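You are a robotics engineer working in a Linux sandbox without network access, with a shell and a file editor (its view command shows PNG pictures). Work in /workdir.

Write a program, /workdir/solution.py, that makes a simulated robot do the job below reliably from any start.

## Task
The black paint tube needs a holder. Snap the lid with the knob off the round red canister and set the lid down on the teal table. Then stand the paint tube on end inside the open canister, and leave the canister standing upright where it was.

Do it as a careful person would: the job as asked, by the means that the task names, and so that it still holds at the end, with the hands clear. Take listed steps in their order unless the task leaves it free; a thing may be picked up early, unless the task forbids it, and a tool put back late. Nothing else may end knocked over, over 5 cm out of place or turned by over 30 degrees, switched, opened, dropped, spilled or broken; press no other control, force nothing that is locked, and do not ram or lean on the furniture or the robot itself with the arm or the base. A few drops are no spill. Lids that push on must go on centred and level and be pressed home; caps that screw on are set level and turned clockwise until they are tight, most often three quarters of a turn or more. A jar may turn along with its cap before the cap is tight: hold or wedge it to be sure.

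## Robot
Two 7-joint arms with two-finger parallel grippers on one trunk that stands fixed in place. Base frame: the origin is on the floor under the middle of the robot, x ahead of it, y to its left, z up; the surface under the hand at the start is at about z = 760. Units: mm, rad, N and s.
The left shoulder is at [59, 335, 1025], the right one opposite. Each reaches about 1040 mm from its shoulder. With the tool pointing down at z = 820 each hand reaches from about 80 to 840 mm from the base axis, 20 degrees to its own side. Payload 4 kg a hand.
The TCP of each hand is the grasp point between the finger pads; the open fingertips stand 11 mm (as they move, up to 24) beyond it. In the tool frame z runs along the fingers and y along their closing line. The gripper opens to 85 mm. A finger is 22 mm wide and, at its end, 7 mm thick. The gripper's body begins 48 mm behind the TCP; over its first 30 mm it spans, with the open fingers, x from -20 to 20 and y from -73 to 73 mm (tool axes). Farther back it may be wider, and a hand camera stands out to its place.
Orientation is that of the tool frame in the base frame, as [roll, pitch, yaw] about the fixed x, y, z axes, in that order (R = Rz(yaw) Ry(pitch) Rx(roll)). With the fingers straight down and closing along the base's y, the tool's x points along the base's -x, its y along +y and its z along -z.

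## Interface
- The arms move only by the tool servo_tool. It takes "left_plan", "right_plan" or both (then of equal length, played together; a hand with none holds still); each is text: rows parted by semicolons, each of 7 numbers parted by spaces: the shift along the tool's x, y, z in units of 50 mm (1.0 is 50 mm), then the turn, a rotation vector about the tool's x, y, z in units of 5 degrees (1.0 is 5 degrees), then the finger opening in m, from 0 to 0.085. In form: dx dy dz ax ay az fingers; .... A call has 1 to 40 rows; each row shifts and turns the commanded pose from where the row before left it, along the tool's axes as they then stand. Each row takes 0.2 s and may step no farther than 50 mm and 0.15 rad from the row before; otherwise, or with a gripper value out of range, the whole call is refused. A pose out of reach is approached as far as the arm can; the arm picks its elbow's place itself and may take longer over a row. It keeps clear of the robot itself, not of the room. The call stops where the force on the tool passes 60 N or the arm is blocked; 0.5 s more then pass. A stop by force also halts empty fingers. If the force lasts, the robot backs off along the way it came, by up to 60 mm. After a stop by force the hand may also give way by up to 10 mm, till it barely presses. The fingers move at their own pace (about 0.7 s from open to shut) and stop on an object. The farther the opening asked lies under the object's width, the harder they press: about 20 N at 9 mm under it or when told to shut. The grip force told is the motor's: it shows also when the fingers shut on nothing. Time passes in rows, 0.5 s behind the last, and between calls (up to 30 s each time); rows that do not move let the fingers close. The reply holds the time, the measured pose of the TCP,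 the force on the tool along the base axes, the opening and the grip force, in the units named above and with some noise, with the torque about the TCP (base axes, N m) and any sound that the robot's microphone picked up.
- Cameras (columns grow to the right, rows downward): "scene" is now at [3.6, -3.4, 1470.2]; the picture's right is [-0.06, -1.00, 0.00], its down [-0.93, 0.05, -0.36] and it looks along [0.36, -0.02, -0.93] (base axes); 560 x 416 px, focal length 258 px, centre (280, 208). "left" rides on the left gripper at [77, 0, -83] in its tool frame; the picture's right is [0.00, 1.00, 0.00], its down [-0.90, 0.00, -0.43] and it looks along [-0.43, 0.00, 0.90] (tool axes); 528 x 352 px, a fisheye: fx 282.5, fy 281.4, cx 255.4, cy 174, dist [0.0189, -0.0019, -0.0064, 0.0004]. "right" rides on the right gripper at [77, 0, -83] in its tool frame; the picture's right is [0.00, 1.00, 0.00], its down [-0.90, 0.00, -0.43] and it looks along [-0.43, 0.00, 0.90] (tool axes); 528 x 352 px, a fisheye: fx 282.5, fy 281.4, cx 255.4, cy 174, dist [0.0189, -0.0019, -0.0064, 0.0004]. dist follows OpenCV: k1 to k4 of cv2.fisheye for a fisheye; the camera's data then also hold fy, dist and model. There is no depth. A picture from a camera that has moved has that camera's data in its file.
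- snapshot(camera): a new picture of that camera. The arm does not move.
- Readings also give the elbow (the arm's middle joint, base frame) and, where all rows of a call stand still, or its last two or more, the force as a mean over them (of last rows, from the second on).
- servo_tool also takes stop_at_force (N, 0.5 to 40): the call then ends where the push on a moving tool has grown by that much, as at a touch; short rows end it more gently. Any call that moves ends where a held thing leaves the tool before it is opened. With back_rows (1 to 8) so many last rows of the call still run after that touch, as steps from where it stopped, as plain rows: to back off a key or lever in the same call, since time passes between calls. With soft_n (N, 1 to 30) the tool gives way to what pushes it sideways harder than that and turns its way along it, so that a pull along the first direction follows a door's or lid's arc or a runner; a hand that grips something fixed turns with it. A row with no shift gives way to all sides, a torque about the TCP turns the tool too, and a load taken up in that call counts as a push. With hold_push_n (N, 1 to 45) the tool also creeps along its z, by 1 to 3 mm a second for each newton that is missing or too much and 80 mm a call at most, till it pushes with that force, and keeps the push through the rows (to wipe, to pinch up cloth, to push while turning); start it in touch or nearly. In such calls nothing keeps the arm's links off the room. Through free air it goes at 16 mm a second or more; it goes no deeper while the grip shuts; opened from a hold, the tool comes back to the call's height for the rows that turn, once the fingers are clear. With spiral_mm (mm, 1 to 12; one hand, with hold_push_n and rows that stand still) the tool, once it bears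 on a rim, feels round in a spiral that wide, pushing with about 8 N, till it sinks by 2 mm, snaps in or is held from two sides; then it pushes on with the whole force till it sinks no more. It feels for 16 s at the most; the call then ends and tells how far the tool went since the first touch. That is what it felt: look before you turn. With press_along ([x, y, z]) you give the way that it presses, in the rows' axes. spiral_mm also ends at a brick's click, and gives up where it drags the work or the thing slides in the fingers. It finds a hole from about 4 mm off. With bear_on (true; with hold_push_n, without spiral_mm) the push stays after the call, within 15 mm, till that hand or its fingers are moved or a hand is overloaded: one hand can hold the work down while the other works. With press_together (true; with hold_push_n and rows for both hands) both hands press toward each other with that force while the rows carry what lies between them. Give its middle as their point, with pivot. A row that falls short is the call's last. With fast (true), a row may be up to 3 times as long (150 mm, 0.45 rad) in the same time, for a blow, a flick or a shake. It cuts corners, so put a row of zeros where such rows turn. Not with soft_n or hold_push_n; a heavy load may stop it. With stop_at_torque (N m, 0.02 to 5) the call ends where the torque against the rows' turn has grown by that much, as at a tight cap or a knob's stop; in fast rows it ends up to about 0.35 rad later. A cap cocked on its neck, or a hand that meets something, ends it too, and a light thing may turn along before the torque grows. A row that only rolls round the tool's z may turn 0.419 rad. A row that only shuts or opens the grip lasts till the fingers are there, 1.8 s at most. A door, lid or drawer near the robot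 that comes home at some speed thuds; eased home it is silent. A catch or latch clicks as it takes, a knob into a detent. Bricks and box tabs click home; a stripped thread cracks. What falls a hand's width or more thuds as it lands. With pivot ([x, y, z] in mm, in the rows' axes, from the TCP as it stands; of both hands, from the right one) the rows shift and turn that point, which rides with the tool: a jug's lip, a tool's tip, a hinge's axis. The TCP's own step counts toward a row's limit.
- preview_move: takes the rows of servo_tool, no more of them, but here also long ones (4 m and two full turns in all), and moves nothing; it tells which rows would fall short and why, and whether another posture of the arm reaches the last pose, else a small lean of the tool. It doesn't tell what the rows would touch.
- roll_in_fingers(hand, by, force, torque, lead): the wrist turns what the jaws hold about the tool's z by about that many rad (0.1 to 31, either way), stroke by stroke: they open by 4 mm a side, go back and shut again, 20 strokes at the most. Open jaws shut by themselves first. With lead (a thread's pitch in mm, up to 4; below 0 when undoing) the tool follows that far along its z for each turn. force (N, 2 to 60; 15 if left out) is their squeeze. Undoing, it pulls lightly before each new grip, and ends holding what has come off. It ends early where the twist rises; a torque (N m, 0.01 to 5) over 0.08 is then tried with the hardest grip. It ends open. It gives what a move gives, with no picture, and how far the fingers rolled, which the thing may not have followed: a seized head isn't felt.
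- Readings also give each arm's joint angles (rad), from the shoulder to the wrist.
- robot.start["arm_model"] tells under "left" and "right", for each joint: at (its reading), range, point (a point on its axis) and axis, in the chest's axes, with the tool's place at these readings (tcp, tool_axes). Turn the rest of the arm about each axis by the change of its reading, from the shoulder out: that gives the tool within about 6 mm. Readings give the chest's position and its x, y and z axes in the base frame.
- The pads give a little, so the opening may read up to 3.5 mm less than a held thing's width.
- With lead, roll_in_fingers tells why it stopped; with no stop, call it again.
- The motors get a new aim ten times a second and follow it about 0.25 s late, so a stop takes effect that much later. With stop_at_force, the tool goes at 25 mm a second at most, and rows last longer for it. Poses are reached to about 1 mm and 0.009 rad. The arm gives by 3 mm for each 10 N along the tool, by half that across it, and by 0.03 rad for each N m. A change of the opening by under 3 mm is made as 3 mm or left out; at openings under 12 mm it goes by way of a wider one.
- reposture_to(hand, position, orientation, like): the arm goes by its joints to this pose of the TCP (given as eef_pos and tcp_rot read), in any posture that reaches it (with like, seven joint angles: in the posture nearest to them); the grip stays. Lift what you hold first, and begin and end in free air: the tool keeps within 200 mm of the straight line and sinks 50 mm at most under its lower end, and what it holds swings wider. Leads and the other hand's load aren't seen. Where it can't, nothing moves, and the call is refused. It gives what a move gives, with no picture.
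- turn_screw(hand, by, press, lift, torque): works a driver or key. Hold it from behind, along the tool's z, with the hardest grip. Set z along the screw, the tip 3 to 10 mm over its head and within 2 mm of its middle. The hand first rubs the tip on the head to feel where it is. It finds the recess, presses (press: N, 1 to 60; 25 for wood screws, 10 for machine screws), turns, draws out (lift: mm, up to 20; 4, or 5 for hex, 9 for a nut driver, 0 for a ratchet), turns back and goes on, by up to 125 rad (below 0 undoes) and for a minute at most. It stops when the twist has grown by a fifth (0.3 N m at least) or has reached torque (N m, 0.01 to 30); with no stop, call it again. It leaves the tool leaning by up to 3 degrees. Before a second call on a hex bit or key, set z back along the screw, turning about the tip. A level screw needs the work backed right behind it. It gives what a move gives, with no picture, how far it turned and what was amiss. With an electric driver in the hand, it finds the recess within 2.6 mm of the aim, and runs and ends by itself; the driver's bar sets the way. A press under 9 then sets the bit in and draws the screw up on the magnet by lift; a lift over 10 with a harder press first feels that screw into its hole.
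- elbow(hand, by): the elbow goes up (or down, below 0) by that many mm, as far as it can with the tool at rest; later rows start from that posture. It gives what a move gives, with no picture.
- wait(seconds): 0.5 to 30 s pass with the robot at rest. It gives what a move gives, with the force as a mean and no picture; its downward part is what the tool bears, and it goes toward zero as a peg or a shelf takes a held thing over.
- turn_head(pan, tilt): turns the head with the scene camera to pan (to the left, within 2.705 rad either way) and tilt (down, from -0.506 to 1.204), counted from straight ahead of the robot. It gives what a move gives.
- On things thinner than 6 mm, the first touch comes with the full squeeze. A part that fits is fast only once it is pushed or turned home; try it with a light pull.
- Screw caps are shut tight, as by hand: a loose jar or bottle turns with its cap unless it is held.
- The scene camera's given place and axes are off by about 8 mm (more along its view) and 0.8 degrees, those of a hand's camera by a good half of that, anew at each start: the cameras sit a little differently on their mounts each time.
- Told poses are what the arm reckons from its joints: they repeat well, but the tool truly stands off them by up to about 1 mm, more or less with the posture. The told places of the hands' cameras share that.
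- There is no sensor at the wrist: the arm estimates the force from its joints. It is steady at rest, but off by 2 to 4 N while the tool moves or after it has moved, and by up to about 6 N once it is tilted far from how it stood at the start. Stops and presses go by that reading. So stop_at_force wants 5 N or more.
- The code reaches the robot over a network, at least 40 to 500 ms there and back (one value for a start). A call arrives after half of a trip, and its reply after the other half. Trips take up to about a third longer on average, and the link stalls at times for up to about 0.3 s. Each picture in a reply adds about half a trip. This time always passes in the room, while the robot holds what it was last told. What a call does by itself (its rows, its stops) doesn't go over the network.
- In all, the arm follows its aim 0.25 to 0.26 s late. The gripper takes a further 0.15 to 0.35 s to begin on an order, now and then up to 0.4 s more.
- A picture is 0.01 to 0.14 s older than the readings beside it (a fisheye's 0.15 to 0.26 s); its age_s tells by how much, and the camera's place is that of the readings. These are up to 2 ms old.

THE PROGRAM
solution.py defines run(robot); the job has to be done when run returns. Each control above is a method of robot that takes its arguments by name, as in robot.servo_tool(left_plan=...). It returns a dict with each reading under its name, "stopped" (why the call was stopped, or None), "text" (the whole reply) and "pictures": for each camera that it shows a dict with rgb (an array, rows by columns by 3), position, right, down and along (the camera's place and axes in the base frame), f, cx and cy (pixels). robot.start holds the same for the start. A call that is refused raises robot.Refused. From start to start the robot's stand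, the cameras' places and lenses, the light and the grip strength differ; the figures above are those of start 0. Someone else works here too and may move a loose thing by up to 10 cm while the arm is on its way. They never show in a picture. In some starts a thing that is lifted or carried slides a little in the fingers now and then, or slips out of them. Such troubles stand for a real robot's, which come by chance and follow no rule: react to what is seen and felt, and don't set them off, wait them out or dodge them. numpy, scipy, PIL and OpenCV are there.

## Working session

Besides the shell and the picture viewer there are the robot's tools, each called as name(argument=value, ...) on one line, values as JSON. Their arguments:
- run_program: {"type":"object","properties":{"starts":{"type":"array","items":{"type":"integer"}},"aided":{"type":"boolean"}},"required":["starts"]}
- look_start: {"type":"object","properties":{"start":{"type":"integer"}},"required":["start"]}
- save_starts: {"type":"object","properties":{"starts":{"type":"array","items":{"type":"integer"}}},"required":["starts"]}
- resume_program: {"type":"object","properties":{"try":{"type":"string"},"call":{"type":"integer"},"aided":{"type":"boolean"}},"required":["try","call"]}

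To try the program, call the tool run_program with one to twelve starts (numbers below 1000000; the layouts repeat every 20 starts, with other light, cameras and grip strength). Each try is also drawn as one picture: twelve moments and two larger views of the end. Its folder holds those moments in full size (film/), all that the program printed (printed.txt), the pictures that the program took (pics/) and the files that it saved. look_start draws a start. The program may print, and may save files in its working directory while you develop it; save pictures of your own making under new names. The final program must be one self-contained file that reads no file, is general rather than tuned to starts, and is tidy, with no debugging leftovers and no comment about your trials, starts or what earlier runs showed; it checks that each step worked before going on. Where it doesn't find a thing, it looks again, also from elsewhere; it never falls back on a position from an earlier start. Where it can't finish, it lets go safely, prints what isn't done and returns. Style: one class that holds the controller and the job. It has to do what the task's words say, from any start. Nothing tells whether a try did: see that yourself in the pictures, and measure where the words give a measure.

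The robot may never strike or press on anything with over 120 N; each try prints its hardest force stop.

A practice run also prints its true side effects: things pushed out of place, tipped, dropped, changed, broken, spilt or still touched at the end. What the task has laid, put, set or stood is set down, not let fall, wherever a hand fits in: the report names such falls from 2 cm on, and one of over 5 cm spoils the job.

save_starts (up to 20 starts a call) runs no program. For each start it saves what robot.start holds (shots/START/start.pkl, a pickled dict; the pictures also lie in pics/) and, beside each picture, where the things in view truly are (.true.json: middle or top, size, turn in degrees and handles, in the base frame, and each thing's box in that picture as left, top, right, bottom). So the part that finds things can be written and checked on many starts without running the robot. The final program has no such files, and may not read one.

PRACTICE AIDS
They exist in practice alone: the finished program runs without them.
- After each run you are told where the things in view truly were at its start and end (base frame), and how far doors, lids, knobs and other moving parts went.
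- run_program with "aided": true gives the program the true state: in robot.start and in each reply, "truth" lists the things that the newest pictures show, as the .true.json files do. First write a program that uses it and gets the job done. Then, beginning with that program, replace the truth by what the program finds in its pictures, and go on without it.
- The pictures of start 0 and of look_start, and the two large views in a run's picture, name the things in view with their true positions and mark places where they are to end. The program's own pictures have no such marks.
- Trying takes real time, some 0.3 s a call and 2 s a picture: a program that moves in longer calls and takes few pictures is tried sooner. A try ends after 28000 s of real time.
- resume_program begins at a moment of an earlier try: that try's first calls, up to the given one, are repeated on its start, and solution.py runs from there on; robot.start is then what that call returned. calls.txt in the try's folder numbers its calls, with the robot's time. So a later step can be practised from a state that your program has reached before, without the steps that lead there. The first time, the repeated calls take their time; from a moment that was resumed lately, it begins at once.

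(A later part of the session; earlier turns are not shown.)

```bash
cd /workdir; cat dev/job.py | sed -n 420,900p
```

```text
        return best

    def see_fallen_lid(self, view, last):
        """A lid that lies askew or on its knob. One picture leaves its tilt in doubt, so the
        one before is fitted with it."""
        def lying(x):
            return self.pose(x[:3], Rotation.from_rotvec([*np.radians(x[3:]), 0]).as_matrix())

        places = [(x, y, self.TABLE + height) for height in (30, self.RIM)
                  for x, y, _ in self.candidates(view, "red", height, 0, 38)]
        if last is not None:
            places.append(last[:3, 3])
        best, best_trust = None, 0.75
        for place in places:
            for tilt in ((25, 0), (-25, 0), (0, 25), (0, -25)):
                x, trust = self.fit(self.views, "red", (*place, *tilt), (16, 8, 3, 3),
                                    lambda x: [self.apply(lying(x), self.skirt_model)], in_view=0.6)
                face = self.apply(lying(x), 0.6 * self.skirt_model)[None]
                red = max(np.median(self.sample(each["red"], self.project(each, face)))
                          for each in self.views)
                if trust > best_trust and red > 0.15 and 0 < self.height(lying(x)) < self.RIM + 40:
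                    best, best_trust = lying(x), trust
        if best is None:
            return None
        edge = self.pose(-self.SKIRT * self.UP)
        lid = self.see_knob(view, best @ edge)
        return best @ np.diag([1, -1, -1, 1]) @ edge if lid is None else lid

    def see_knob(self, view, lid):
        """The lid's pose, centred on the wooden knob that is seen near its middle."""
        offsets = np.dstack(np.meshgrid(np.arange(-24.0, 25), np.arange(-24.0, 25), [self.KNOB]))
        pixels = self.project(view, self.apply(lid, offsets))
        yellow, red = self.sample(view["yellow"], pixels), self.sample(view["red"], pixels)
        wood = (yellow > np.median(yellow) + 0.06) & (red > 0.02)
        count, labels, stats, _ = cv2.connectedComponentsWithStats(wood.astype(np.uint8))
        if count < 2:
            return None
        label = 1 + stats[1:, cv2.CC_STAT_AREA].argmax()
        _, _, width, length, area = stats[label]
        if area < 150 or max(width, length) > 34:
            return None
        return lid @ self.pose(offsets[labels == label].mean(0) - self.KNOB * self.UP)

    def see_canister(self, view):
        """The middle of the foot of the open, upright canister."""
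        guesses = [(x, y) for x, y, _ in self.candidates(view, "red", self.SEAT, 0, 43)]
        if self.canister is not None:
            guesses.append(self.canister[:2])
        if self.hold is not None:
            view = self.masked(view, [self.apply(view["hand"] @ self.hold, 1.1 * self.tube_model)])
        best, best_trust = None, 0.6
        for guess in guesses:
            place, trust = self.fit([view], "red", guess, (12, 6, 3, 3),
                                    lambda x: [self.canister_model + [*x, self.TABLE]])
            foot = np.append(place, self.TABLE)
            lidless = all(self.see_knob(view, self.pose(foot + edge * self.UP)) is None
                          for edge in (0, self.SEAT))
            if trust > best_trust and lidless:
                best, best_trust = foot, trust
        return best

    def canister_is_below(self, view):
        """Whether, past the held tube, the canister's inside is seen where it should be."""
        view = self.masked(view, [self.apply(view["hand"] @ self.hold, 1.1 * self.tube_model)])
        disc = self.solid([(40, 0, radius, radius) for radius in range(6, 40, 4)])
        pixels = self.project(view, (self.canister + disc)[None])
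        red = self.sample(view["red"], pixels)[self.sample(view["clear"], pixels) > 0.99]
        return len(red) > 10 and (red > -0.045).mean() > 0.9

    def see_free_spot(self, view, lid):
        """The place near the canister with the most bare, smooth teal table around it."""
        light = np.log(cv2.GaussianBlur(view["rgb"][..., 0].astype(np.float32), (0, 0), 1) + 30)
        grain = np.abs(light - cv2.GaussianBlur(light, (0, 0), 2.5))
        bare = (view["red"] < -0.015) * view["clear"] * np.maximum(1 - grain / 0.05, 0)
        if not self.is_seated(lid):
            cv2.fillConvexPoly(bare, self.silhouette(view, self.apply(lid, 1.2 * self.lid_model)), 0.8)
        clutter = 1 - self.from_above(view, bare, 0)
        around = cv2.GaussianBlur(clutter, (0, 0), 50 / self.MAP_PITCH)
        distance = np.linalg.norm(self.map - self.canister[:2], axis=-1)
        best = np.unravel_index(np.argmin(around + 0.0005 * distance), around.shape)
        under = np.linalg.norm(self.map - self.map[best], axis=-1) < 70
        return self.map[best] if (clutter[under] > 0.9).mean() < 0.03 else None

    def see_lying_tube(self, view, last=None):
        def lying(x):
            return self.pose([x[0], x[1], self.TABLE + 15],
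                             self.axes([np.cos(x[2]), np.sin(x[2]), 0], self.UP))

        guesses = [(x, y, heading + flip) for x, y, heading in self.candidates(view, "dark", 10, 52, 17)
                   for flip in (0, np.pi)]
        if last is not None:
            guesses.append((*last[:2, 3], np.arctan2(last[1, 2], last[0, 2])))
        best, best_trust = None, 0.62
        for guess in guesses:
            x, trust = self.fit([view], "dark", guess, (12, 6, 3, 3),
                                lambda x: [self.apply(lying(x), self.tube_model)])
            spine = self.apply(lying(x), self.box((0,), (-8, 0, 8), np.arange(-55, 30, 5)))
            reddish = self.sample(view["red"], self.project(view, spine[None])) > 0.15
            if trust > best_trust and reddish.mean() < 0.25:
                best, best_trust = lying(x), trust
        return best

    def measure_hold(self):
        """Look how the tube sits in the fingers, by its outline and its paint blob."""
        view = self.look()
        held = view["hand"] @ self.hold

        def slid(x):
            turn = Rotation.from_rotvec(np.radians(x[3:])).as_matrix()
            return held @ self.pose(self.WAIST + x[:3] - turn @ self.WAIST, turn)

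        blob = self.see_blob(view, held)
        seen = view
        if blob is not None:
            seen = dict(view, clear=view["clear"].copy())
            cv2.circle(seen["clear"], blob.astype(int).tolist(), 32, 0, -1)

        def further(x):
            off = 0 if blob is None else self.project(view, self.apply(slid(x), self.BLOB))[1] - blob[1]
            return np.r_[0.3 * x, [off] * 20]

        x, trust = self.fit([seen], "dark", np.zeros(6), (24, 12, 6, 3, 3),
                            lambda x: [self.apply(slid(x), self.tube_model)], further, in_view=0.4)
        if trust > 0.5:
            self.hold = np.linalg.inv(view["hand"]) @ slid(x)
        return view

    def see_blob(self, view, tube):
        """The pixel in the middle of the green paint on the tube."""
        u, v = self.project(view, self.apply(tube, self.BLOB)).astype(int)
        window = np.s_[max(v - 30, 0):v + 16, max(u - 28, 0):u + 29]
        green = cv2.GaussianBlur(np.minimum(view["yellow"], -1.5 * view["red"]), (0, 0), 1)[window]
        if green.size == 0 or green.max() < 0.07:
            return None
        _, labels, stats, middles = cv2.connectedComponentsWithStats(
            (green > 0.7 * green.max()).astype(np.uint8))
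        label = labels.flat[green.argmax()]
        if not 15 < stats[label, cv2.CC_STAT_AREA] < 500:
            return None
        return middles[label] + [window[1].start, window[0].start]

    def see_standing_tube(self, view, tube):
        cap = self.apply(tube, self.CAP)

        def standing(x):
            axes = Rotation.from_rotvec(np.radians(x[2:])).as_matrix() @ tube[:3, :3]
            return self.pose(cap + [x[0], x[1], 0] - axes @ self.CAP, axes)

        best, best_trust = None, 0.5
        for lean in self.box((0, -12, 12), (0, -12, 12), (0,)):
            x, trust = self.fit([view], "dark", [0, 0, *lean], (24, 12, 6, 3, 3),
                                lambda x: [self.apply(standing(x), self.tube_model)],
                                lambda x: np.tile(x * [0.5, 0.5, 0, 0, 0.01], 20))
            if trust > best_trust:
                best, best_trust = standing(x), trust
        return best

    # ------------------------------------------------------------------ working with pictures

    def from_above(self, view, image, height):
        """The image laid out on the map, as if all that it shows were that high over the table."""
        points = np.dstack([self.map, np.full(self.map.shape[:2], self.TABLE + height)])
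        return self.sample(image, self.project(view, points))

    def candidates(self, view, feature, height, half_length, radius):
        """(x, y, heading) of the few places where a disc or round-ended bar stands out most."""
        clear = self.from_above(view, view["clear"], height)
        values = self.from_above(view, view[feature], height) * clear
        span = np.arange(-25, 26) * self.MAP_PITCH
        dx, dy = np.meshgrid(span, span, indexing="ij")
        headings = np.arange(0, np.pi, np.pi / 18 if half_length else np.pi)
        scores = []
        for heading in headings:
            along = np.abs(dx * np.cos(heading) + dy * np.sin(heading))
            across = dy * np.cos(heading) - dx * np.sin(heading)
            outside = np.hypot(np.maximum(along - half_length, 0), across) - radius
            ring, means = (outside > 8) & (outside < 26), []
            for zone in (outside < -3, ring & (across > 0), ring & (across < 0)):
                kernel = (zone / zone.sum()).astype(np.float32)
                seen = cv2.filter2D(clear, -1, kernel)
                means.append(cv2.filter2D(values, -1, kernel) / np.where(seen > 0.5, seen, np.nan))
            scores.append(np.nan_to_num(means[0] - np.maximum(means[1], means[2])))
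        score, heading = np.max(scores, 0), headings[np.argmax(scores, 0)]
        found = []
        while len(found) < 5 and score.max() > 0.1:
            best = np.unravel_index(score.argmax(), score.shape)
            found.append((*self.map[best], heading[best]))
            score[np.linalg.norm(self.map - self.map[best], axis=-1) < 50] = 0
        return found

    def fit(self, views, feature, guess, reaches, parts, further=lambda x: [], in_view=0.8):
        """Adjust x until the outlines of the convex parts(x) lie on edges in all the views.

        There is a round for each reach; further(x) gives more residuals. Returns x and the share
        of the visible outline that lies on an edge, where at least in_view counts as visible.
        """
        x = np.array(guess, float)
        for reach in reaches:
            misses, found, visible = zip(*(self.edges(view, feature, parts(x), reach)
                                           for view in views))
            if np.mean(found, axis=1).min() < 0.15:
                return x, 0.0
            x = least_squares(
                lambda x: np.concatenate([miss(parts(x)) for miss in misses] + [further(x)]),
                x, loss="cauchy", f_scale=max(1.0, reach / 3), x_scale="jac", max_nfev=12).x
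        return x, min((np.abs(miss(parts(x))) < 1.5).sum() / max(seen.sum(), in_view * len(seen))
                      for miss, seen in zip(misses, visible))

    def edges(self, view, feature, parts, reach):
        """Look within reach (pixels) across the parts' outlines for where the feature falls off.

        Returns a function that tells by how much moved parts miss these edges, then which points
        of the outlines have an edge, and which are visible.
        """
        blends, pixels, normals = zip(*(self.outline(view, part) for part in parts))
        pixels, normals = np.vstack(pixels), np.vstack(normals)
        steps = np.arange(-reach - 1.5, reach + 1.6, 0.5)
        lines = pixels[:, None] + steps[:, None] * normals[:, None]
        values, clear = self.sample(view[feature], lines), self.sample(view["clear"], lines) > 0.99
        fall = (values[:, :-6] - values[:, 6:]) * (clear[:, :-6] & clear[:, 6:])
        near = np.abs(np.arange(fall.shape[1]) - fall.argmax(1)[:, None]) <= 4
        weights = np.maximum(fall - 0.6 * fall.max(1)[:, None], 0) * near + 1e-12
        edges = pixels + (weights @ steps[3:-3] / weights.sum(1))[:, None] * normals
        visible = clear[:, len(steps) // 2]
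        found = visible & (fall.max(1) > {"red": 0.06, "dark": 0.2}[feature])

        def miss(moved):
            points = np.vstack([blend @ part for blend, part in zip(blends, moved)])
            return ((self.project(view, points) - edges) * normals).sum(1)[found]

        return miss, found, visible

    def outline(self, view, part, count=120):
        """Points round the outline of a convex part: as blends of its points, as pixels, and the
        outward normals there."""
        rays = part - view["position"]
        rays = rays @ self.axes(rays.mean(0), view["axes"][:, 0])
        flat = (rays[:, :2] / np.maximum(rays[:, 2:], 1)).astype(np.float32)
        corners = cv2.convexHull(flat, returnPoints=False)[:, 0]
        corners = np.append(corners, corners[0])
        run = np.append(0, np.cumsum(np.linalg.norm(np.diff(flat[corners], axis=0), axis=1)))
        at = np.interp((np.arange(count) + 0.5) * run[-1] / count, run, np.arange(len(corners)))
        first, second = corners[at.astype(int)], corners[at.astype(int) + 1]
        blends = np.zeros((count, len(part)))
        blends[np.arange(count), first] = 1 - at % 1
        blends[np.arange(count), second] = at % 1
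        pixels = self.project(view, blends @ part)
        ahead = self.project(view, blends @ part + 0.01 * (part[second] - part[first])) - pixels
        ahead /= np.linalg.norm(ahead, axis=1, keepdims=True) + 1e-12
        return blends, pixels, ahead[:, ::-1] * [1, -1]

    def silhouette(self, view, part):
        return np.round(self.outline(view, part)[1]).astype(np.int32)

    def masked(self, view, parts):
        clear = view["clear"].copy()
        for part in parts:
            cv2.fillConvexPoly(clear, self.silhouette(view, part), 0)
        return dict(view, clear=clear)

    @staticmethod
    def project(view, points):
        x, y, z = np.moveaxis((points - view["position"]) @ view["axes"], -1, 0)
        radius = np.hypot(x, y) + 1e-9
        angle = np.minimum(np.arctan2(radius, z), 1.6)
        scale = angle * np.polyval([*view["dist"][::-1], 1.0], angle ** 2) / radius
        return np.stack([view["cx"] + view["f"] * x * scale, view["cy"] + view["fy"] * y * scale], -1)

    @staticmethod
    def sample(image, pixels):
        return cv2.remap(image, pixels.astype(np.float32), None, cv2.INTER_LINEAR)

    # ------------------------------------------------------------------ geometry

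    def over(self, place, height):
        """The pose with the fingers straight down, that high over the place on the table."""
        return self.pose([place[0], place[1], self.TABLE + height], self.axes(-self.UP, [-1, 0, 0]))

    def height(self, pose):
        return pose[2, 3] - self.TABLE

    def at_height(self, pose, height):
        return self.shifted(pose, (height - self.height(pose)) * self.UP)

    def shifted(self, pose, shift):
        return self.pose(shift) @ pose

    def under(self, pose):
        return self.at_height(pose, 0)[:3, 3]

    def apart(self, pose, other):
        """How far two poses of a thing lie from each other, along 140 mm of its axis."""
        ends = np.array([70 * self.UP, -70 * self.UP])
        return np.linalg.norm(self.apply(pose, ends) - self.apply(other, ends), axis=1).max()

    @staticmethod
    def turn_between(pose, other):
        return Rotation.from_matrix(pose[:3, :3].T @ other[:3, :3]).magnitude()

    @staticmethod
    def pose(position, axes=np.eye(3)):
        pose = np.eye(4)
        pose[:3, :3], pose[:3, 3] = axes, position
        return pose

    @staticmethod
    def apply(pose, points):
        return points @ pose[:3, :3].T + pose[:3, 3]

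    @staticmethod
    def axes(z, x):
        """The rotation with this z axis whose x axis is nearest to this x."""
        z = np.asarray(z, float) / np.linalg.norm(z)
        y = np.cross(z, x)
        y /= np.linalg.norm(y)
        return np.column_stack([np.cross(y, z), y, z])

    @staticmethod
    def box(xs, ys, zs):
        return np.array([[x, y, z] for x in xs for y in ys for z in zs], float)

    @staticmethod
    def solid(rings):
        angles = np.linspace(0, 2 * np.pi, 36, endpoint=False)
        return np.array([[offset + x_radius * np.cos(angle), y_radius * np.sin(angle), z]
                         for z, offset, x_radius, y_radius in rings for angle in angles])


def run(robot):
    Job(robot).run()
```

```bash
cd /workdir; ls runs/024_start34 runs/024_start34/pics runs/024_start35 runs/024_start35/pics runs/024_start35/film; cat dev/lg.sh dev/log.py dev/fake.py dev/t13.py dev/x4.py dev/mk.sh dev/t14.py
```

```text
runs/024_start34:
calls.txt
film
film.png
log.txt
pics
printed.txt
solution.py

runs/024_start34/pics:
000_left.json
000_left.png
000_right.json
000_right.png
000_scene.json
000_scene.png
005_left.json
005_left.png
008_left.json
008_left.png
010_left.json
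010_left.png
013_left.json
013_left.png
015_left.json
015_left.png

runs/024_start35:
calls.txt
film
film.png
log.txt
pics
printed.txt
solution.py

runs/024_start35/film:
00_0s.png
01_17s.png
02_35s.png
03_45s.png
04_56s.png
05_77s.png
06_90s.png
07_109s.png
08_125s.png
09_141s.png
10_171s.png
11_188s.png

runs/024_start35/pics:
000_left.json
000_left.png
000_right.json
000_right.png
000_scene.json
000_scene.png
005_left.json
005_left.png
007_left.json
007_left.png
009_left.json
009_left.png
011_left.json
011_left.png
015_left.json
015_left.png
027_left.json
027_left.png
030_left.json
030_left.png
032_left.json
032_left.png
036_left.json
036_left.png
040_left.json
040_left.png
044_left.json
044_left.png
049_left.json
049_left.png
061_left.json
061_left.png
064_left.json
064_left.png
066_left.json
066_left.png
070_left.json
070_left.png
074_left.json
074_left.png
087_left.json
087_left.png
089_left.json
089_left.png
092_left.json
092_left.png
096_left.json
096_left.png
105_left.json
105_left.png
107_left.json
107_left.png
110_left.json
110_left.png
126_left.json
126_left.png
130_left.json
130_left.png
134_left.json
134_left.png
138_left.json
138_left.png
141_left.json
141_left.png
#!/bin/sh
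# compact log view: lg.sh RUN [from] [to]
sed -n "${2:-1},${3:-\$}p" /workdir/runs/$1/log.txt | grep -v ' look ' | sed 's/ q \[[^]]*\]//; s/array//g; s/stopped in row/row/; s/ (left hand)//; s/the force on the tool changed.*/force/' | tr -s ' ' | sed 's/\[ /[/g' | cut -c1-150


class Logged(Job):
    def __init__(s, robot):
        super().__init__(robot)
        s.f=open('log.txt','w'); s.known={}; s.n=0
        np.set_printoptions(precision=1,suppress=True,linewidth=200)
        s.note(robot.start)
    def log(s,*a): print(*a,file=s.f,flush=True)
    def note(s,r):
        for t in r.get('truth',[]):
            if t['name'] in('canister','lid','paint tube','gift box','stapler'):
                v=np.array(t['centre']+[t['tilt'],t['yaw']]); o=s.known.get(t['name'])
                if o is None or np.abs(o-v).max()>0.5:
                    s.log('      TRUE',t['name'],v); s.known[t['name']]=v
    def rep(s,what):
        ex=[l[:110] for l in s.state['text'].split('\n') if not l.startswith(('left_','right_','chest','head','clock','left joints','right joints'))]
        s.log(f"t={s.state['clock']:.1f}",what,s.hand()[:3,3],s.hand()[:3,2].round(2).tolist(),'gap',s.state['left_finger_gap'],'q',np.array(s.state['left_joint angles']),ex or '')
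        s.note(s.state)
    def play(s,*a,**k):
        r=super().play(*a,**k); s.rep('play'); return r
    def reposture(s,*a,**k):
        try: return super().reposture(*a,**k)
        finally: s.rep('repo')
    def look(s):
        real=s.robot.snapshot
        class P:
            def snapshot(_,**k):
                r=real(**k); s.note(r); return r
        rb=s.robot; s.robot=P()
        try: v=super().look()
        finally: s.robot=rb
        s.n+=1; s.log('   look',s.n,'cal',s.camera_shift); return v
    def measure_hold(s):
        h=s.hold; v=super().measure_hold(); P=v['hand']@s.hold
        s.log('   hold',P[:3,3],'lean',np.degrees(-P[:3,2]),'FAILED' if h is s.hold else ''); return v
    def canister_is_below(s,view):
        r=super().canister_is_below(view)
        view = s.masked(view, [s.apply(view["hand"] @ s.hold, 1.1 * s.tube_model)])
        disc = s.solid([(40, 0, radius, radius) for radius in range(6, 40, 4)])
        pixels = s.project(view, (s.canister + disc)[None])
        red = s.sample(view["red"], pixels)[s.sample(view["clear"], pixels) > 0.99]
        s.log('   below',r,len(red),len(red) and np.percentile(red,[3,10,50]).round(3).tolist()); return r
    def let_go(s):
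        s.log('LETGO'); super().let_go()
def _wrap(n):
    def f(s,*a,**k):
        r=getattr(Job,n)(s,*a,**k)
        s.log('  ',n,r if r is None or r.ndim==1 else (r[:3,3],np.degrees(r[:3,2]),round(float(np.degrees(np.arctan2(r[1,2],r[0,2]))),1))); return r
    setattr(Logged,n,f)
for _n in('see_fingertips','see_level_lid','see_fallen_lid','see_canister','see_free_spot','see_lying_tube','see_standing_tube'): _wrap(_n)
def run(robot):
    Logged(robot).run()
from off import *
import job,time
class Fake:
    Refused=KeyError
    def __init__(s): s.start={}
    def snapshot(s,camera): return {'pictures':{'left':s.pic}}
def mk(): return job.Job(Fake())
def put(J,path,start,gap=85):
    v=view(path,start); J.robot.pic={k:v[k] for k in('rgb','position','right','down','along','f','fy','cx','cy','dist')}
    J.state={'left_eef_pos':v['p'],'left_tcp_rot':Rotation.from_matrix(v['R']).as_euler('xyz'),'left_finger_gap':gap}
def axis_of(t):
    a=np.radians(t['yaw']); b=np.radians(t['tilt']); return a,b

def cal(J,path,s):
    put(J,path,s); J.camera_shift+=J.see_fingertips(J.look())
from fake import *
o=[];t0=time.time()
for s in range(40):
    J=mk(); put(J,f'shots/{s}/pics/000_left.png',s); x=J.see_fingertips(J.look()); o.append(x)
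    if x is None: print(s,'None')
A=np.array([x for x in o if x is not None]); print(A.mean(0),A.std(0),np.abs(A).max(0),time.time()-t0)
for s in range(13,20):
    r=[]
    for p in sorted(glob.glob(f'runs/013_start{s}/pics/*_left.png'))[1:4]:
        J=mk(); put(J,p,s); r.append(J.see_fingertips(J.look()))
    print(s,o[s],*r)
class X(Logged):
    """lays the tube down anew with another heading, then does the tube step"""
    def run(s):
        s.get_ready(); s.persist(s.remove_lid)
        rng=np.random.default_rng(int(abs(s.robot.start['left_eef_pos'][0]*100)))
        tube = s.search("paint tube", s.see_lying_tube)
        tube = s.home_in("paint tube", tube, s.see_lying_tube, s.tube_grip)
        s.reach(s.tube_grip(tube), 60); s.grasp("paint tube", tube, 28, 42)
        a=HEAD[int(rng.integers(len(HEAD)))]+rng.uniform(-20,20); a=np.radians(a)
        p=s.canister[:2]+[rng.uniform(-35,20),rng.uniform(-260,-130)]
        new=s.pose([*p,775],s.axes([np.cos(a),np.sin(a),0],s.UP))
        print('laid',p.round(),round(np.degrees(a)))
        G=s.tube_grip(new); s.travel(s.shifted(G,40*s.UP)); s.move(s.shifted(G,-10*s.UP),step=4,touch=6); s.release(); s.let_go()
        print(s.persist(s.stand_tube))
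HEAD=[45,90,135,180,-135,-90]
def run(robot): X(robot).run()
#!/bin/sh
cd /workdir; cat dev/job.py dev/log.py $* > solution.py; python3 -c "import ast;ast.parse(open('solution.py').read())"
from fake import *
import sys
def load(run,s,first,n):
    J=mk(); P=sorted(glob.glob(f'runs/{run}/pics/*_left.png'))
    cal(J,P[1],s); V=[]
    for p in [p for p in P if int(os.path.basename(p)[:3])>=first][:n]:
        put(J,p,s); V.append(J.look())
    return J,V
def over(J,x):
    axes=Rotation.from_rotvec([*np.radians(x[2:4]),0]).as_matrix()@np.diag([1.,-1,-1])
    return J.pose([x[0],x[1],J.TABLE+22.5+x[4]]-22*axes[:,2],axes)
if __name__=='__main__':
  for run,s,first,true in(('014_start21',21,24,(535,89,783,164)),('013_start19',19,24,(464,197,782,142))):
    J,V=load(run,s,first,6); ims=[]
    for v in V:
        res=[]
        t0=time.time()
        for c in J.candidates(v,'red',30,0,38):
            if np.hypot(c[0]-true[0],c[1]-true[1])>50: continue
            for a in np.arange(0,6.28,np.pi/3):
                x,tr=J.fit(v,'red',(c[0],c[1],30*np.cos(a),30*np.sin(a),0),(12,6,3,3),lambda x:[J.apply(over(J,x),J.lid_model)],lambda x:[x[4]]*5)
                res.append((tr,x))
        res.sort(key=lambda r:-r[0])
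        print(run,v['hand'][:3,3],round(time.time()-t0,2),*['%.2f %s'%(t,x) for t,x in res[:6:2]],sep=' | ')
        if res:
            im=cv2.resize(v['rgb'][:,:,::-1],None,fx=4,fy=4,interpolation=cv2.INTER_CUBIC)
            P=J.apply(over(J,res[0][1]),J.lid_model)
            for u in J.project(v,P[:72]): cv2.circle(im,tuple(np.round((u+.5)*4-.5).astype(int).tolist()),1,(0,255,255),-1)
            c=((J.project(v,P.mean(0))+.5)*4).astype(int); im=np.pad(im,((200,200),(200,200),(0,0)))
            ims.append(im[c[1]+60:c[1]+340,c[0]+60:c[0]+340])
    cv2.imwrite(f'v/o{s}.png',np.hstack(ims))
```

```bash
cd /workdir; sh dev/lg.sh 024_start35 | cut -c1-230; cat runs/024_start35/printed.txt
```

```text
 TRUE canister [370. 110. 800. 0. 90.]
 TRUE paint tube [329. -140. 775. 1. 160.]
 TRUE lid [370. 110. 848. 0. 90.]
 TRUE gift box [570. 350. 808. 0. 102.]
 TRUE stapler [370. 330. 776. 0. 110.]
t=1.2 play [478.4 258.3 1058.8] [0.0, -0.0, -1.0] gap 85.1 
t=4.1 play [478.3 258.2 1058.7] [0.0, -0.0, -1.0] gap 85.1 
t=11.7 repo [350.3 100.5 1080.3] [0.0, 0.0, -1.0] gap 85.1 
 see_fingertips [1.8 0.2 2.1]
t=12.7 repo [350.3 100.4 1080.3] [0.0, 0.0, -1.0] gap 85.1 
 see_level_lid (([370.2, 109.7, 826. ]), ([0. , 0. , 57.3]), 0.0)
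t=13.9 repo [370.4 109.9 1079.4] [-0.0, 0.0, -1.0] gap 85.1 
 see_free_spot [548. 164.]
t=15.6 play [370.2 109.2 955.4] [0.0, 0.0, -1.0] gap 85.1 
 see_level_lid (([370.2, 110.4, 826. ]), ([0. , 0. , 57.3]), 0.0)
t=17.3 play [370.1 110.5 920.7] [0.0, -0.0, -1.0] gap 50.3 
t=19.9 play [370.2 110.2 873.3] [-0.0, -0.0, -1.0] gap 50.3 
t=21.8 play [370.8 109.3 876.5] [0.0, -0.01, -1.0] gap 20.4 
 TRUE canister [371. 109. 800. 0. 90.]
 TRUE lid [371. 109. 848. 0. 90.]
t=23.2 play [370.4 110.9 905.8] [-0.0, -0.0, -1.0] gap 20.4 ['heard: pop']
 TRUE canister [370. 110. 800. 0. 90.]
 TRUE lid [370. 111. 877. 0. 90.]
t=24.7 play [471.3 139.9 907.8] [0.0, -0.0, -1.0] gap 20.4 
 TRUE lid [471. 140. 879. 0. 90.]
t=26.1 play [486.8 144.3 892.7] [-0.0, -0.0, -1.0] gap 0.0 ['row 3: the held thing left the tool; the commanded pose is now the measured one']
 TRUE lid [452. 284. 782. 143. -137.]
 TRUE gift box [570. 351. 808. 0. 102.]
LETGO
t=28.2 play [487. 144.8 970.4] [0.0, -0.01, -1.0] gap 0.0 
 TRUE lid [464. 289. 782. 142. -130.]
t=29.0 play [487. 144. 1009.7] [0.0, -0.01, -1.0] gap 0.0 
t=31.1 play [486.9 144. 1009.6] [0.0, -0.01, -1.0] gap 84.7 
t=32.7 repo [369.7 110.4 1079.8] [0.0, 0.0, -1.0] gap 84.7 
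 see_level_lid None
 see_fallen_lid None
t=34.7 repo [349.6 100.5 1080.3] [0.0, 0.0, -1.0] gap 84.7 
 see_level_lid None
 see_fallen_lid (([467.4, 302.6, 790.8]), ([-2.8, -29.6, -49. ]), -95.4)
t=37.9 repo [370.4 110.8 1079.6] [-0.0, 0.0, -1.0] gap 84.7 
 see_free_spot [544. 168.]
t=40.0 play [460.4 262.6 950. ] [0.0, -0.0, -1.0] gap 84.7 
t=40.9 play [459.9 263.4 905.9] [-0.0, -0.0, -1.0] gap 84.7 
 see_level_lid None
 see_fallen_lid None
t=45.1 play [459.9 263.5 1010.3] [0.01, -0.0, -1.0] gap 84.7 
t=46.4 repo [467.2 302.8 1080.5] [-0.0, -0.0, -1.0] gap 84.7 
 see_level_lid None
 see_fallen_lid (([475.8, 283.7, 791.3]), ([4.5, 31.4, 47.7]), 81.8)
t=50.4 play [479.6 310.5 949.3] [-0.07, -0.55, -0.83] gap 84.7 
t=51.3 play [479.2 310.3 912.5] [-0.08, -0.55, -0.83] gap 84.7 
 see_level_lid None
 see_fallen_lid (([465.3, 301.5, 799.4]), ([-6.3, -31.2, -47.6]), -101.3)
t=54.2 play [479.6 310.4 949.5] [-0.08, -0.54, -0.83] gap 84.7 
t=56.2 play [458.6 263. 950.6] [0.0, 0.0, -1.0] gap 84.7 
t=57.0 play [458.8 262.6 915.7] [-0.01, -0.0, -1.0] gap 84.7 
 see_level_lid None
 see_fallen_lid (([464.5, 301.5, 799. ]), ([-2.9, -31.3, -47.9]), -95.3)
t=60.8 play [456.8 262.7 879.9] [0.0, -0.0, -1.0] gap 36.3 
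t=63.1 play [456.1 263. 834.3] [0.0, 0.0, -1.0] gap 36.3 
t=64.9 play [457. 263.3 834.5] [0.0, 0.0, -1.0] gap 3.0 
 TRUE lid [465. 306. 803. 180. -123.]
t=67.0 play [456.5 263. 898.6] [0.0, -0.0, -1.0] gap 0.0 ['row 9: the held thing left the tool; the commanded pose is now the measured one']
 TRUE lid [462. 272. 782. 142. -129.]
 TRUE gift box [574. 351. 808. 0. 103.]
LETGO
t=69.0 play [456.1 263.5 970.2] [0.0, -0.0, -1.0] gap 0.0 
 TRUE lid [461. 272. 782. 142. -129.]
t=69.9 play [456.2 262.7 1009.9] [0.0, -0.0, -1.0] gap 0.0 
t=71.8 play [456.4 262.8 1010.4] [0.0, -0.0, -1.0] gap 85.1 
t=73.8 repo [369.8 110.2 1080.1] [0.0, -0.0, -1.0] gap 85.1 
 see_level_lid None
 see_fallen_lid None
t=76.8 repo [350. 100.4 1079.5] [0.0, -0.0, -1.0] gap 85.1 
 see_level_lid None
 see_fallen_lid (([456.3, 254. , 807.7]), ([2.3, 37.6, -43.1]), 86.5)
t=79.5 repo [370.4 110.3 1079.6] [-0.0, -0.0, -1.0] gap 85.1 
 see_free_spot [552. 164.]
t=81.3 play [456.5 290.5 950.9] [0.0, 0.0, -1.0] gap 85.1 
t=82.1 play [455.3 290.1 929.1] [0.0, 0.0, -1.0] gap 85.1 
 see_level_lid None
 see_fallen_lid (([459.9, 260.2, 797.3]), ([4.7, 31.8, -47.4]), 81.6)
t=84.7 play [455.8 290. 950.2] [0.0, 0.0, -1.0] gap 85.1 
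t=85.7 play [466.8 298.8 950.6] [-0.0, 0.0, -1.0] gap 85.1 
t=86.5 play [466.9 298.5 913.6] [0.0, 0.0, -1.0] gap 85.1 
 see_level_lid None
 see_fallen_lid (([458.4, 260.2, 801.1]), ([4.1, 33.4, -46.4]), 83.0)
t=89.9 play [465.8 297.6 883.7] [-0.0, 0.0, -1.0] gap 35.9 
t=92.3 play [465.8 297.1 838.7] [0.0, -0.0, -1.0] gap 35.9 
t=94.0 play [465.8 297.3 838.4] [0.01, 0.0, -1.0] gap 3.3 
 TRUE lid [458. 257. 794. 174. -126.]
t=95.3 play [466.1 297.5 869.6] [0.01, 0.0, -1.0] gap 0.0 ['row 5: the held thing left the tool; the commanded pose is now the measured one']
 TRUE lid [458. 272. 783. 170. -126.]
LETGO
t=97.7 play [466.1 296.8 970.7] [0.01, -0.0, -1.0] gap 0.0 
 TRUE lid [458. 268. 782. 180. -126.]
t=98.5 play [466.1 297.7 1009.1] [0.01, -0.0, -1.0] gap 0.0 
t=100.7 play [466.2 297.4 1008.9] [0.0, -0.0, -1.0] gap 85.1 
t=103.1 repo [370. 110.3 1080.3] [0.0, 0.0, -1.0] gap 85.1 
 see_level_lid None
 see_fallen_lid None
t=105.7 repo [349.7 100. 1079.8] [0.0, 0.0, -1.0] gap 85.1 
 see_level_lid None
 see_fallen_lid (([458.4, 268.5, 800.6]), ([6.3, 5.9, -56.6]), 43.0)
t=108.5 repo [370. 110.3 1080.2] [-0.0, 0.0, -1.0] gap 85.1 
 see_free_spot [548. 164.]
t=111.8 repo [492.3 297.1 1010. ] [0.0, -0.0, -1.0] gap 85.1 
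t=112.8 play [492.8 297.2 949.5] [-0.0, 0.0, -1.0] gap 85.1 
t=113.8 play [492.4 296.8 898.4] [-0.0, 0.0, -1.0] gap 85.1 
 see_level_lid None
 see_fallen_lid (([457.6, 268.5, 803.8]), ([1.7, 1.6, -57.2]), 44.0)
t=116.9 play [494.9 300.1 872.8] [0.03, 0.01, -1.0] gap 40.3 
 TRUE gift box [560. 336. 820. 12. 105.]
t=118.0 play [497.2 300.8 874. ] [0.04, 0.01, -1.0] gap 39.6 ['row 3: force
 TRUE gift box [560. 336. 820. 11. 105.]
LETGO
t=119.2 play [496.6 300.7 968.4] [0.04, 0.01, -1.0] gap 36.3 
 TRUE gift box [568. 338. 808. 0. 105.]
t=120.1 play [496.4 300.3 1010.2] [0.04, 0.01, -1.0] gap 36.3 
t=122.1 play [496.5 300.1 1009.9] [0.03, 0.01, -1.0] gap 85.1 
t=125.2 repo [369.4 110.2 1080. ] [-0.0, 0.0, -1.0] gap 85.1 
 see_level_lid None
 see_fallen_lid (([457.8, 268.5, 803.8]), ([1. , 1.7, -57.3]), 58.3)
t=126.9 repo [370.4 110.5 1080.1] [-0.0, 0.0, -1.0] gap 85.1 
 see_free_spot [548. 160.]
t=129.0 play [480.7 306.5 949.4] [0.0, -0.01, -1.0] gap 85.1 
t=129.9 play [479.5 306.7 896.3] [-0.0, 0.0, -1.0] gap 85.1 
 see_level_lid None
 see_fallen_lid (([457.3, 268.7, 804.3]), ([0.6, 1.5, -57.3]), 66.8)
t=133.0 play [472.1 311.4 863.6] [0.0, 0.01, -1.0] gap 39.6 
 TRUE gift box [565. 319. 830. 23. 108.]
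t=135.5 play [473.5 309.6 814.6] [-0.0, -0.0, -1.0] gap 36.6 
 TRUE lid [464. 269. 782. 142. -122.]
 TRUE gift box [571. 306. 838. 71. 88.]
t=137.3 play [473.4 309.9 814.5] [-0.0, -0.0, -1.0] gap 2.2 
 TRUE lid [443. 273. 782. 143. -148.]
 TRUE gift box [582. 299. 827. 88. 92.]
t=140.9 play [473.6 310.2 929.2] [-0.0, -0.0, -1.0] gap 1.9 
 TRUE lid [440. 275. 894. 141. -147.]
t=142.5 play [530.5 221.6 927.7] [-0.0, -0.0, -1.0] gap 1.9 
 TRUE lid [496. 186. 892. 141. -147.]
t=146.6 play [555.7 179.9 854.3] [-0.0, -0.0, -1.0] gap 1.9 
 TRUE lid [522. 145. 819. 141. -147.]
t=151.4 play [556.8 179.9 802.3] [-0.0, -0.01, -1.0] gap 3.3 ['row 20: force
 TRUE lid [525. 140. 782. 142. -155.]
 TRUE gift box [582. 309. 827. 88. 90.]
t=154.0 play [556.7 179.7 801.3] [-0.0, -0.0, -1.0] gap 25.9 
 TRUE lid [525. 140. 782. 142. -156.]
 TRUE gift box [582. 311. 827. 88. 90.]
t=155.6 play [555.8 180.6 951. ] [-0.0, -0.0, -1.0] gap 25.9 
t=157.4 play [569.1 172.4 948.7] [-0.0, -0.0, -1.0] gap 85.1 
t=158.6 play [569.8 172.9 884.3] [0.0, -0.0, -1.0] gap 85.1 
 see_level_lid None
 see_fallen_lid None
t=160.5 play [569.3 172.8 1010.6] [0.0, -0.0, -1.0] gap 85.1 
t=162.8 repo [541.2 139. 1080.5] [0.0, -0.0, -1.0] gap 85.1 
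 see_level_lid None
 see_fallen_lid (([537.1, 144.3, 799.2]), ([-32.1, -8.9, -46.7]), -164.5)
t=167.0 repo [501.4 130.4 1009.6] [-0.0, -0.0, -1.0] gap 85.1 
t=167.9 play [500.5 131.4 949.9] [0.0, 0.0, -1.0] gap 85.1 
t=168.7 play [501.3 129.9 916.7] [0.0, 0.0, -1.0] gap 85.1 
 see_level_lid None
 see_fallen_lid (([537.4, 144. , 797.3]), ([-31.4, -8.6, -47.1]), -164.6)
t=171.1 play [500.5 130.7 1010.9] [0.0, 0.0, -1.0] gap 85.1 
t=174.4 repo [350. 100.4 1080.3] [0.0, -0.0, -1.0] gap 85.1 
 see_lying_tube (([330.4, -140. , 775. ]), ([53.8, -19.8, 0. ]), -20.3)
t=177.8 play [299.7 -128.1 949.6] [0.39, -0.14, -0.91] gap 85.1 
t=178.9 play [299.7 -129.3 868. ] [0.39, -0.14, -0.91] gap 85.1 
 see_lying_tube (([328.1, -139.8, 775. ]), ([53.7, -19.8, 0. ]), -20.3)
t=181.7 play [297.4 -129.6 832.3] [0.4, -0.15, -0.9] gap 60.3 
t=184.0 play [295.8 -127.4 787.1] [0.4, -0.15, -0.9] gap 60.3 
t=185.8 play [296.1 -128.2 787. ] [0.4, -0.15, -0.9] gap 35.5 
t=187.7 play [296.5 -128.6 1010.7] [0.4, -0.15, -0.9] gap 35.5 
 TRUE paint tube [329. -140. 999. 1. 160.]
t=187.7 repo [296.5 -128.6 1010.7] [0.4, -0.15, -0.9] gap 35.5 
Setback: what the hand held has slipped out
Setback: what the hand held has slipped out
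Setback: what the hand held has slipped out
Setback: the fingers met something on their way down
laid [ 373. -120.] 95
Traceback (most recent call last):
  File "solution.py", line 818, in run
    def run(robot): X(robot).run()
                    ~~~~~~~~~~~~^^
  File "solution.py", line 815, in run
    G=s.tube_grip(new); s.travel(s.shifted(G,40*s.UP)); s.move(s.shifted(G,-10*s.UP),step=4,touch=6); s.release(); s.let_go()
                        ~~~~~~~~^^^^^^^^^^^^^^^^^^^^^^
  File "solution.py", line 329, in travel
    self.reposture(self.at_height(goal, self.TURNING_HEIGHT))
    ~~~~~~~~~~~~~~^^^^^^^^^^^^^^^^^^^^^^^^^^^^^^^^^^^^^^^^^^^
  File "solution.py", line 772, in reposture
    try: return super().reposture(*a,**k)
                ~~~~~~~~~~~~~~~~~^^^^^^^^
  File "solution.py", line 344, in reposture
    self.state = self.robot.reposture_to(hand="left", position=goal[:3, 3].tolist(),
                 ~~~~~~~~~~~~~~~~~~~~~~~^^^^^^^^^^^^^^^^^^^^^^^^^^^^^^^^^^^^^^^^^^^^
Refused: it found no way there; nothing moved
```

```bash
cd /workdir; cat dev/mont.py; python3 dev/mont.py v/a.png 2 1.3 runs/024_start34/pics/000_left.png runs/024_start34/pics/005_left.png runs/024_start34/pics/008_left.png runs/024_start34/pics/010_left.png; cat runs/024_start34/printed.txt | head -20; cat runs/024_start34/pics/005_left.json
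```

```text
import sys,cv2,numpy as np
out=sys.argv[1]; cols=int(sys.argv[2]); sc=float(sys.argv[3])
ims=[cv2.imread(f) for f in sys.argv[4:]]
H=max(i.shape[0] for i in ims); W=max(i.shape[1] for i in ims)
L=[]
for f,i in zip(sys.argv[4:],ims):
    c=np.zeros((H,W,3),np.uint8); c[:i.shape[0],:i.shape[1]]=i
    c=cv2.resize(c,None,fx=sc,fy=sc,interpolation=cv2.INTER_CUBIC if sc>1 else cv2.INTER_AREA)
    cv2.putText(c,'/'.join(f.split('/')[1::2]),(3,14),0,0.45,(0,255,255),1); L.append(c)
while len(L)%cols: L.append(L[0]*0)
cv2.imwrite(out,np.vstack([np.hstack(L[i:i+cols]) for i in range(0,len(L),cols)]))
Traceback (most recent call last):
  File "solution.py", line 818, in run
    def run(robot): X(robot).run()
                    ~~~~~~~~~~~~^^
  File "solution.py", line 806, in run
    s.get_ready(); s.persist(s.remove_lid)
    ~~~~~~~~~~~^^
  File "solution.py", line 106, in get_ready
    self.camera_shift += self.search("outline of the fingers", self.see_fingertips)
                         ~~~~~~~~~~~^^^^^^^^^^^^^^^^^^^^^^^^^^^^^^^^^^^^^^^^^^^^^^^
  File "solution.py", line 237, in search
    raise RuntimeError(f"the {name} was not found")
RuntimeError: the outline of the fingers was not found
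{"position": [272.5, 99.4, 1163.9], "right": [-0.0025, 1.0, -0.0006], "down": [0.9029, 0.0024, 0.43], "along": [0.43, 0.0005, -0.9029], "f": 282.5, "cx": 255.4, "cy": 174.0, "fy": 281.4, "dist": [0.0189, -0.0019, -0.0064, 0.0004], "model": "fisheye", "age_s": 0.168}
```

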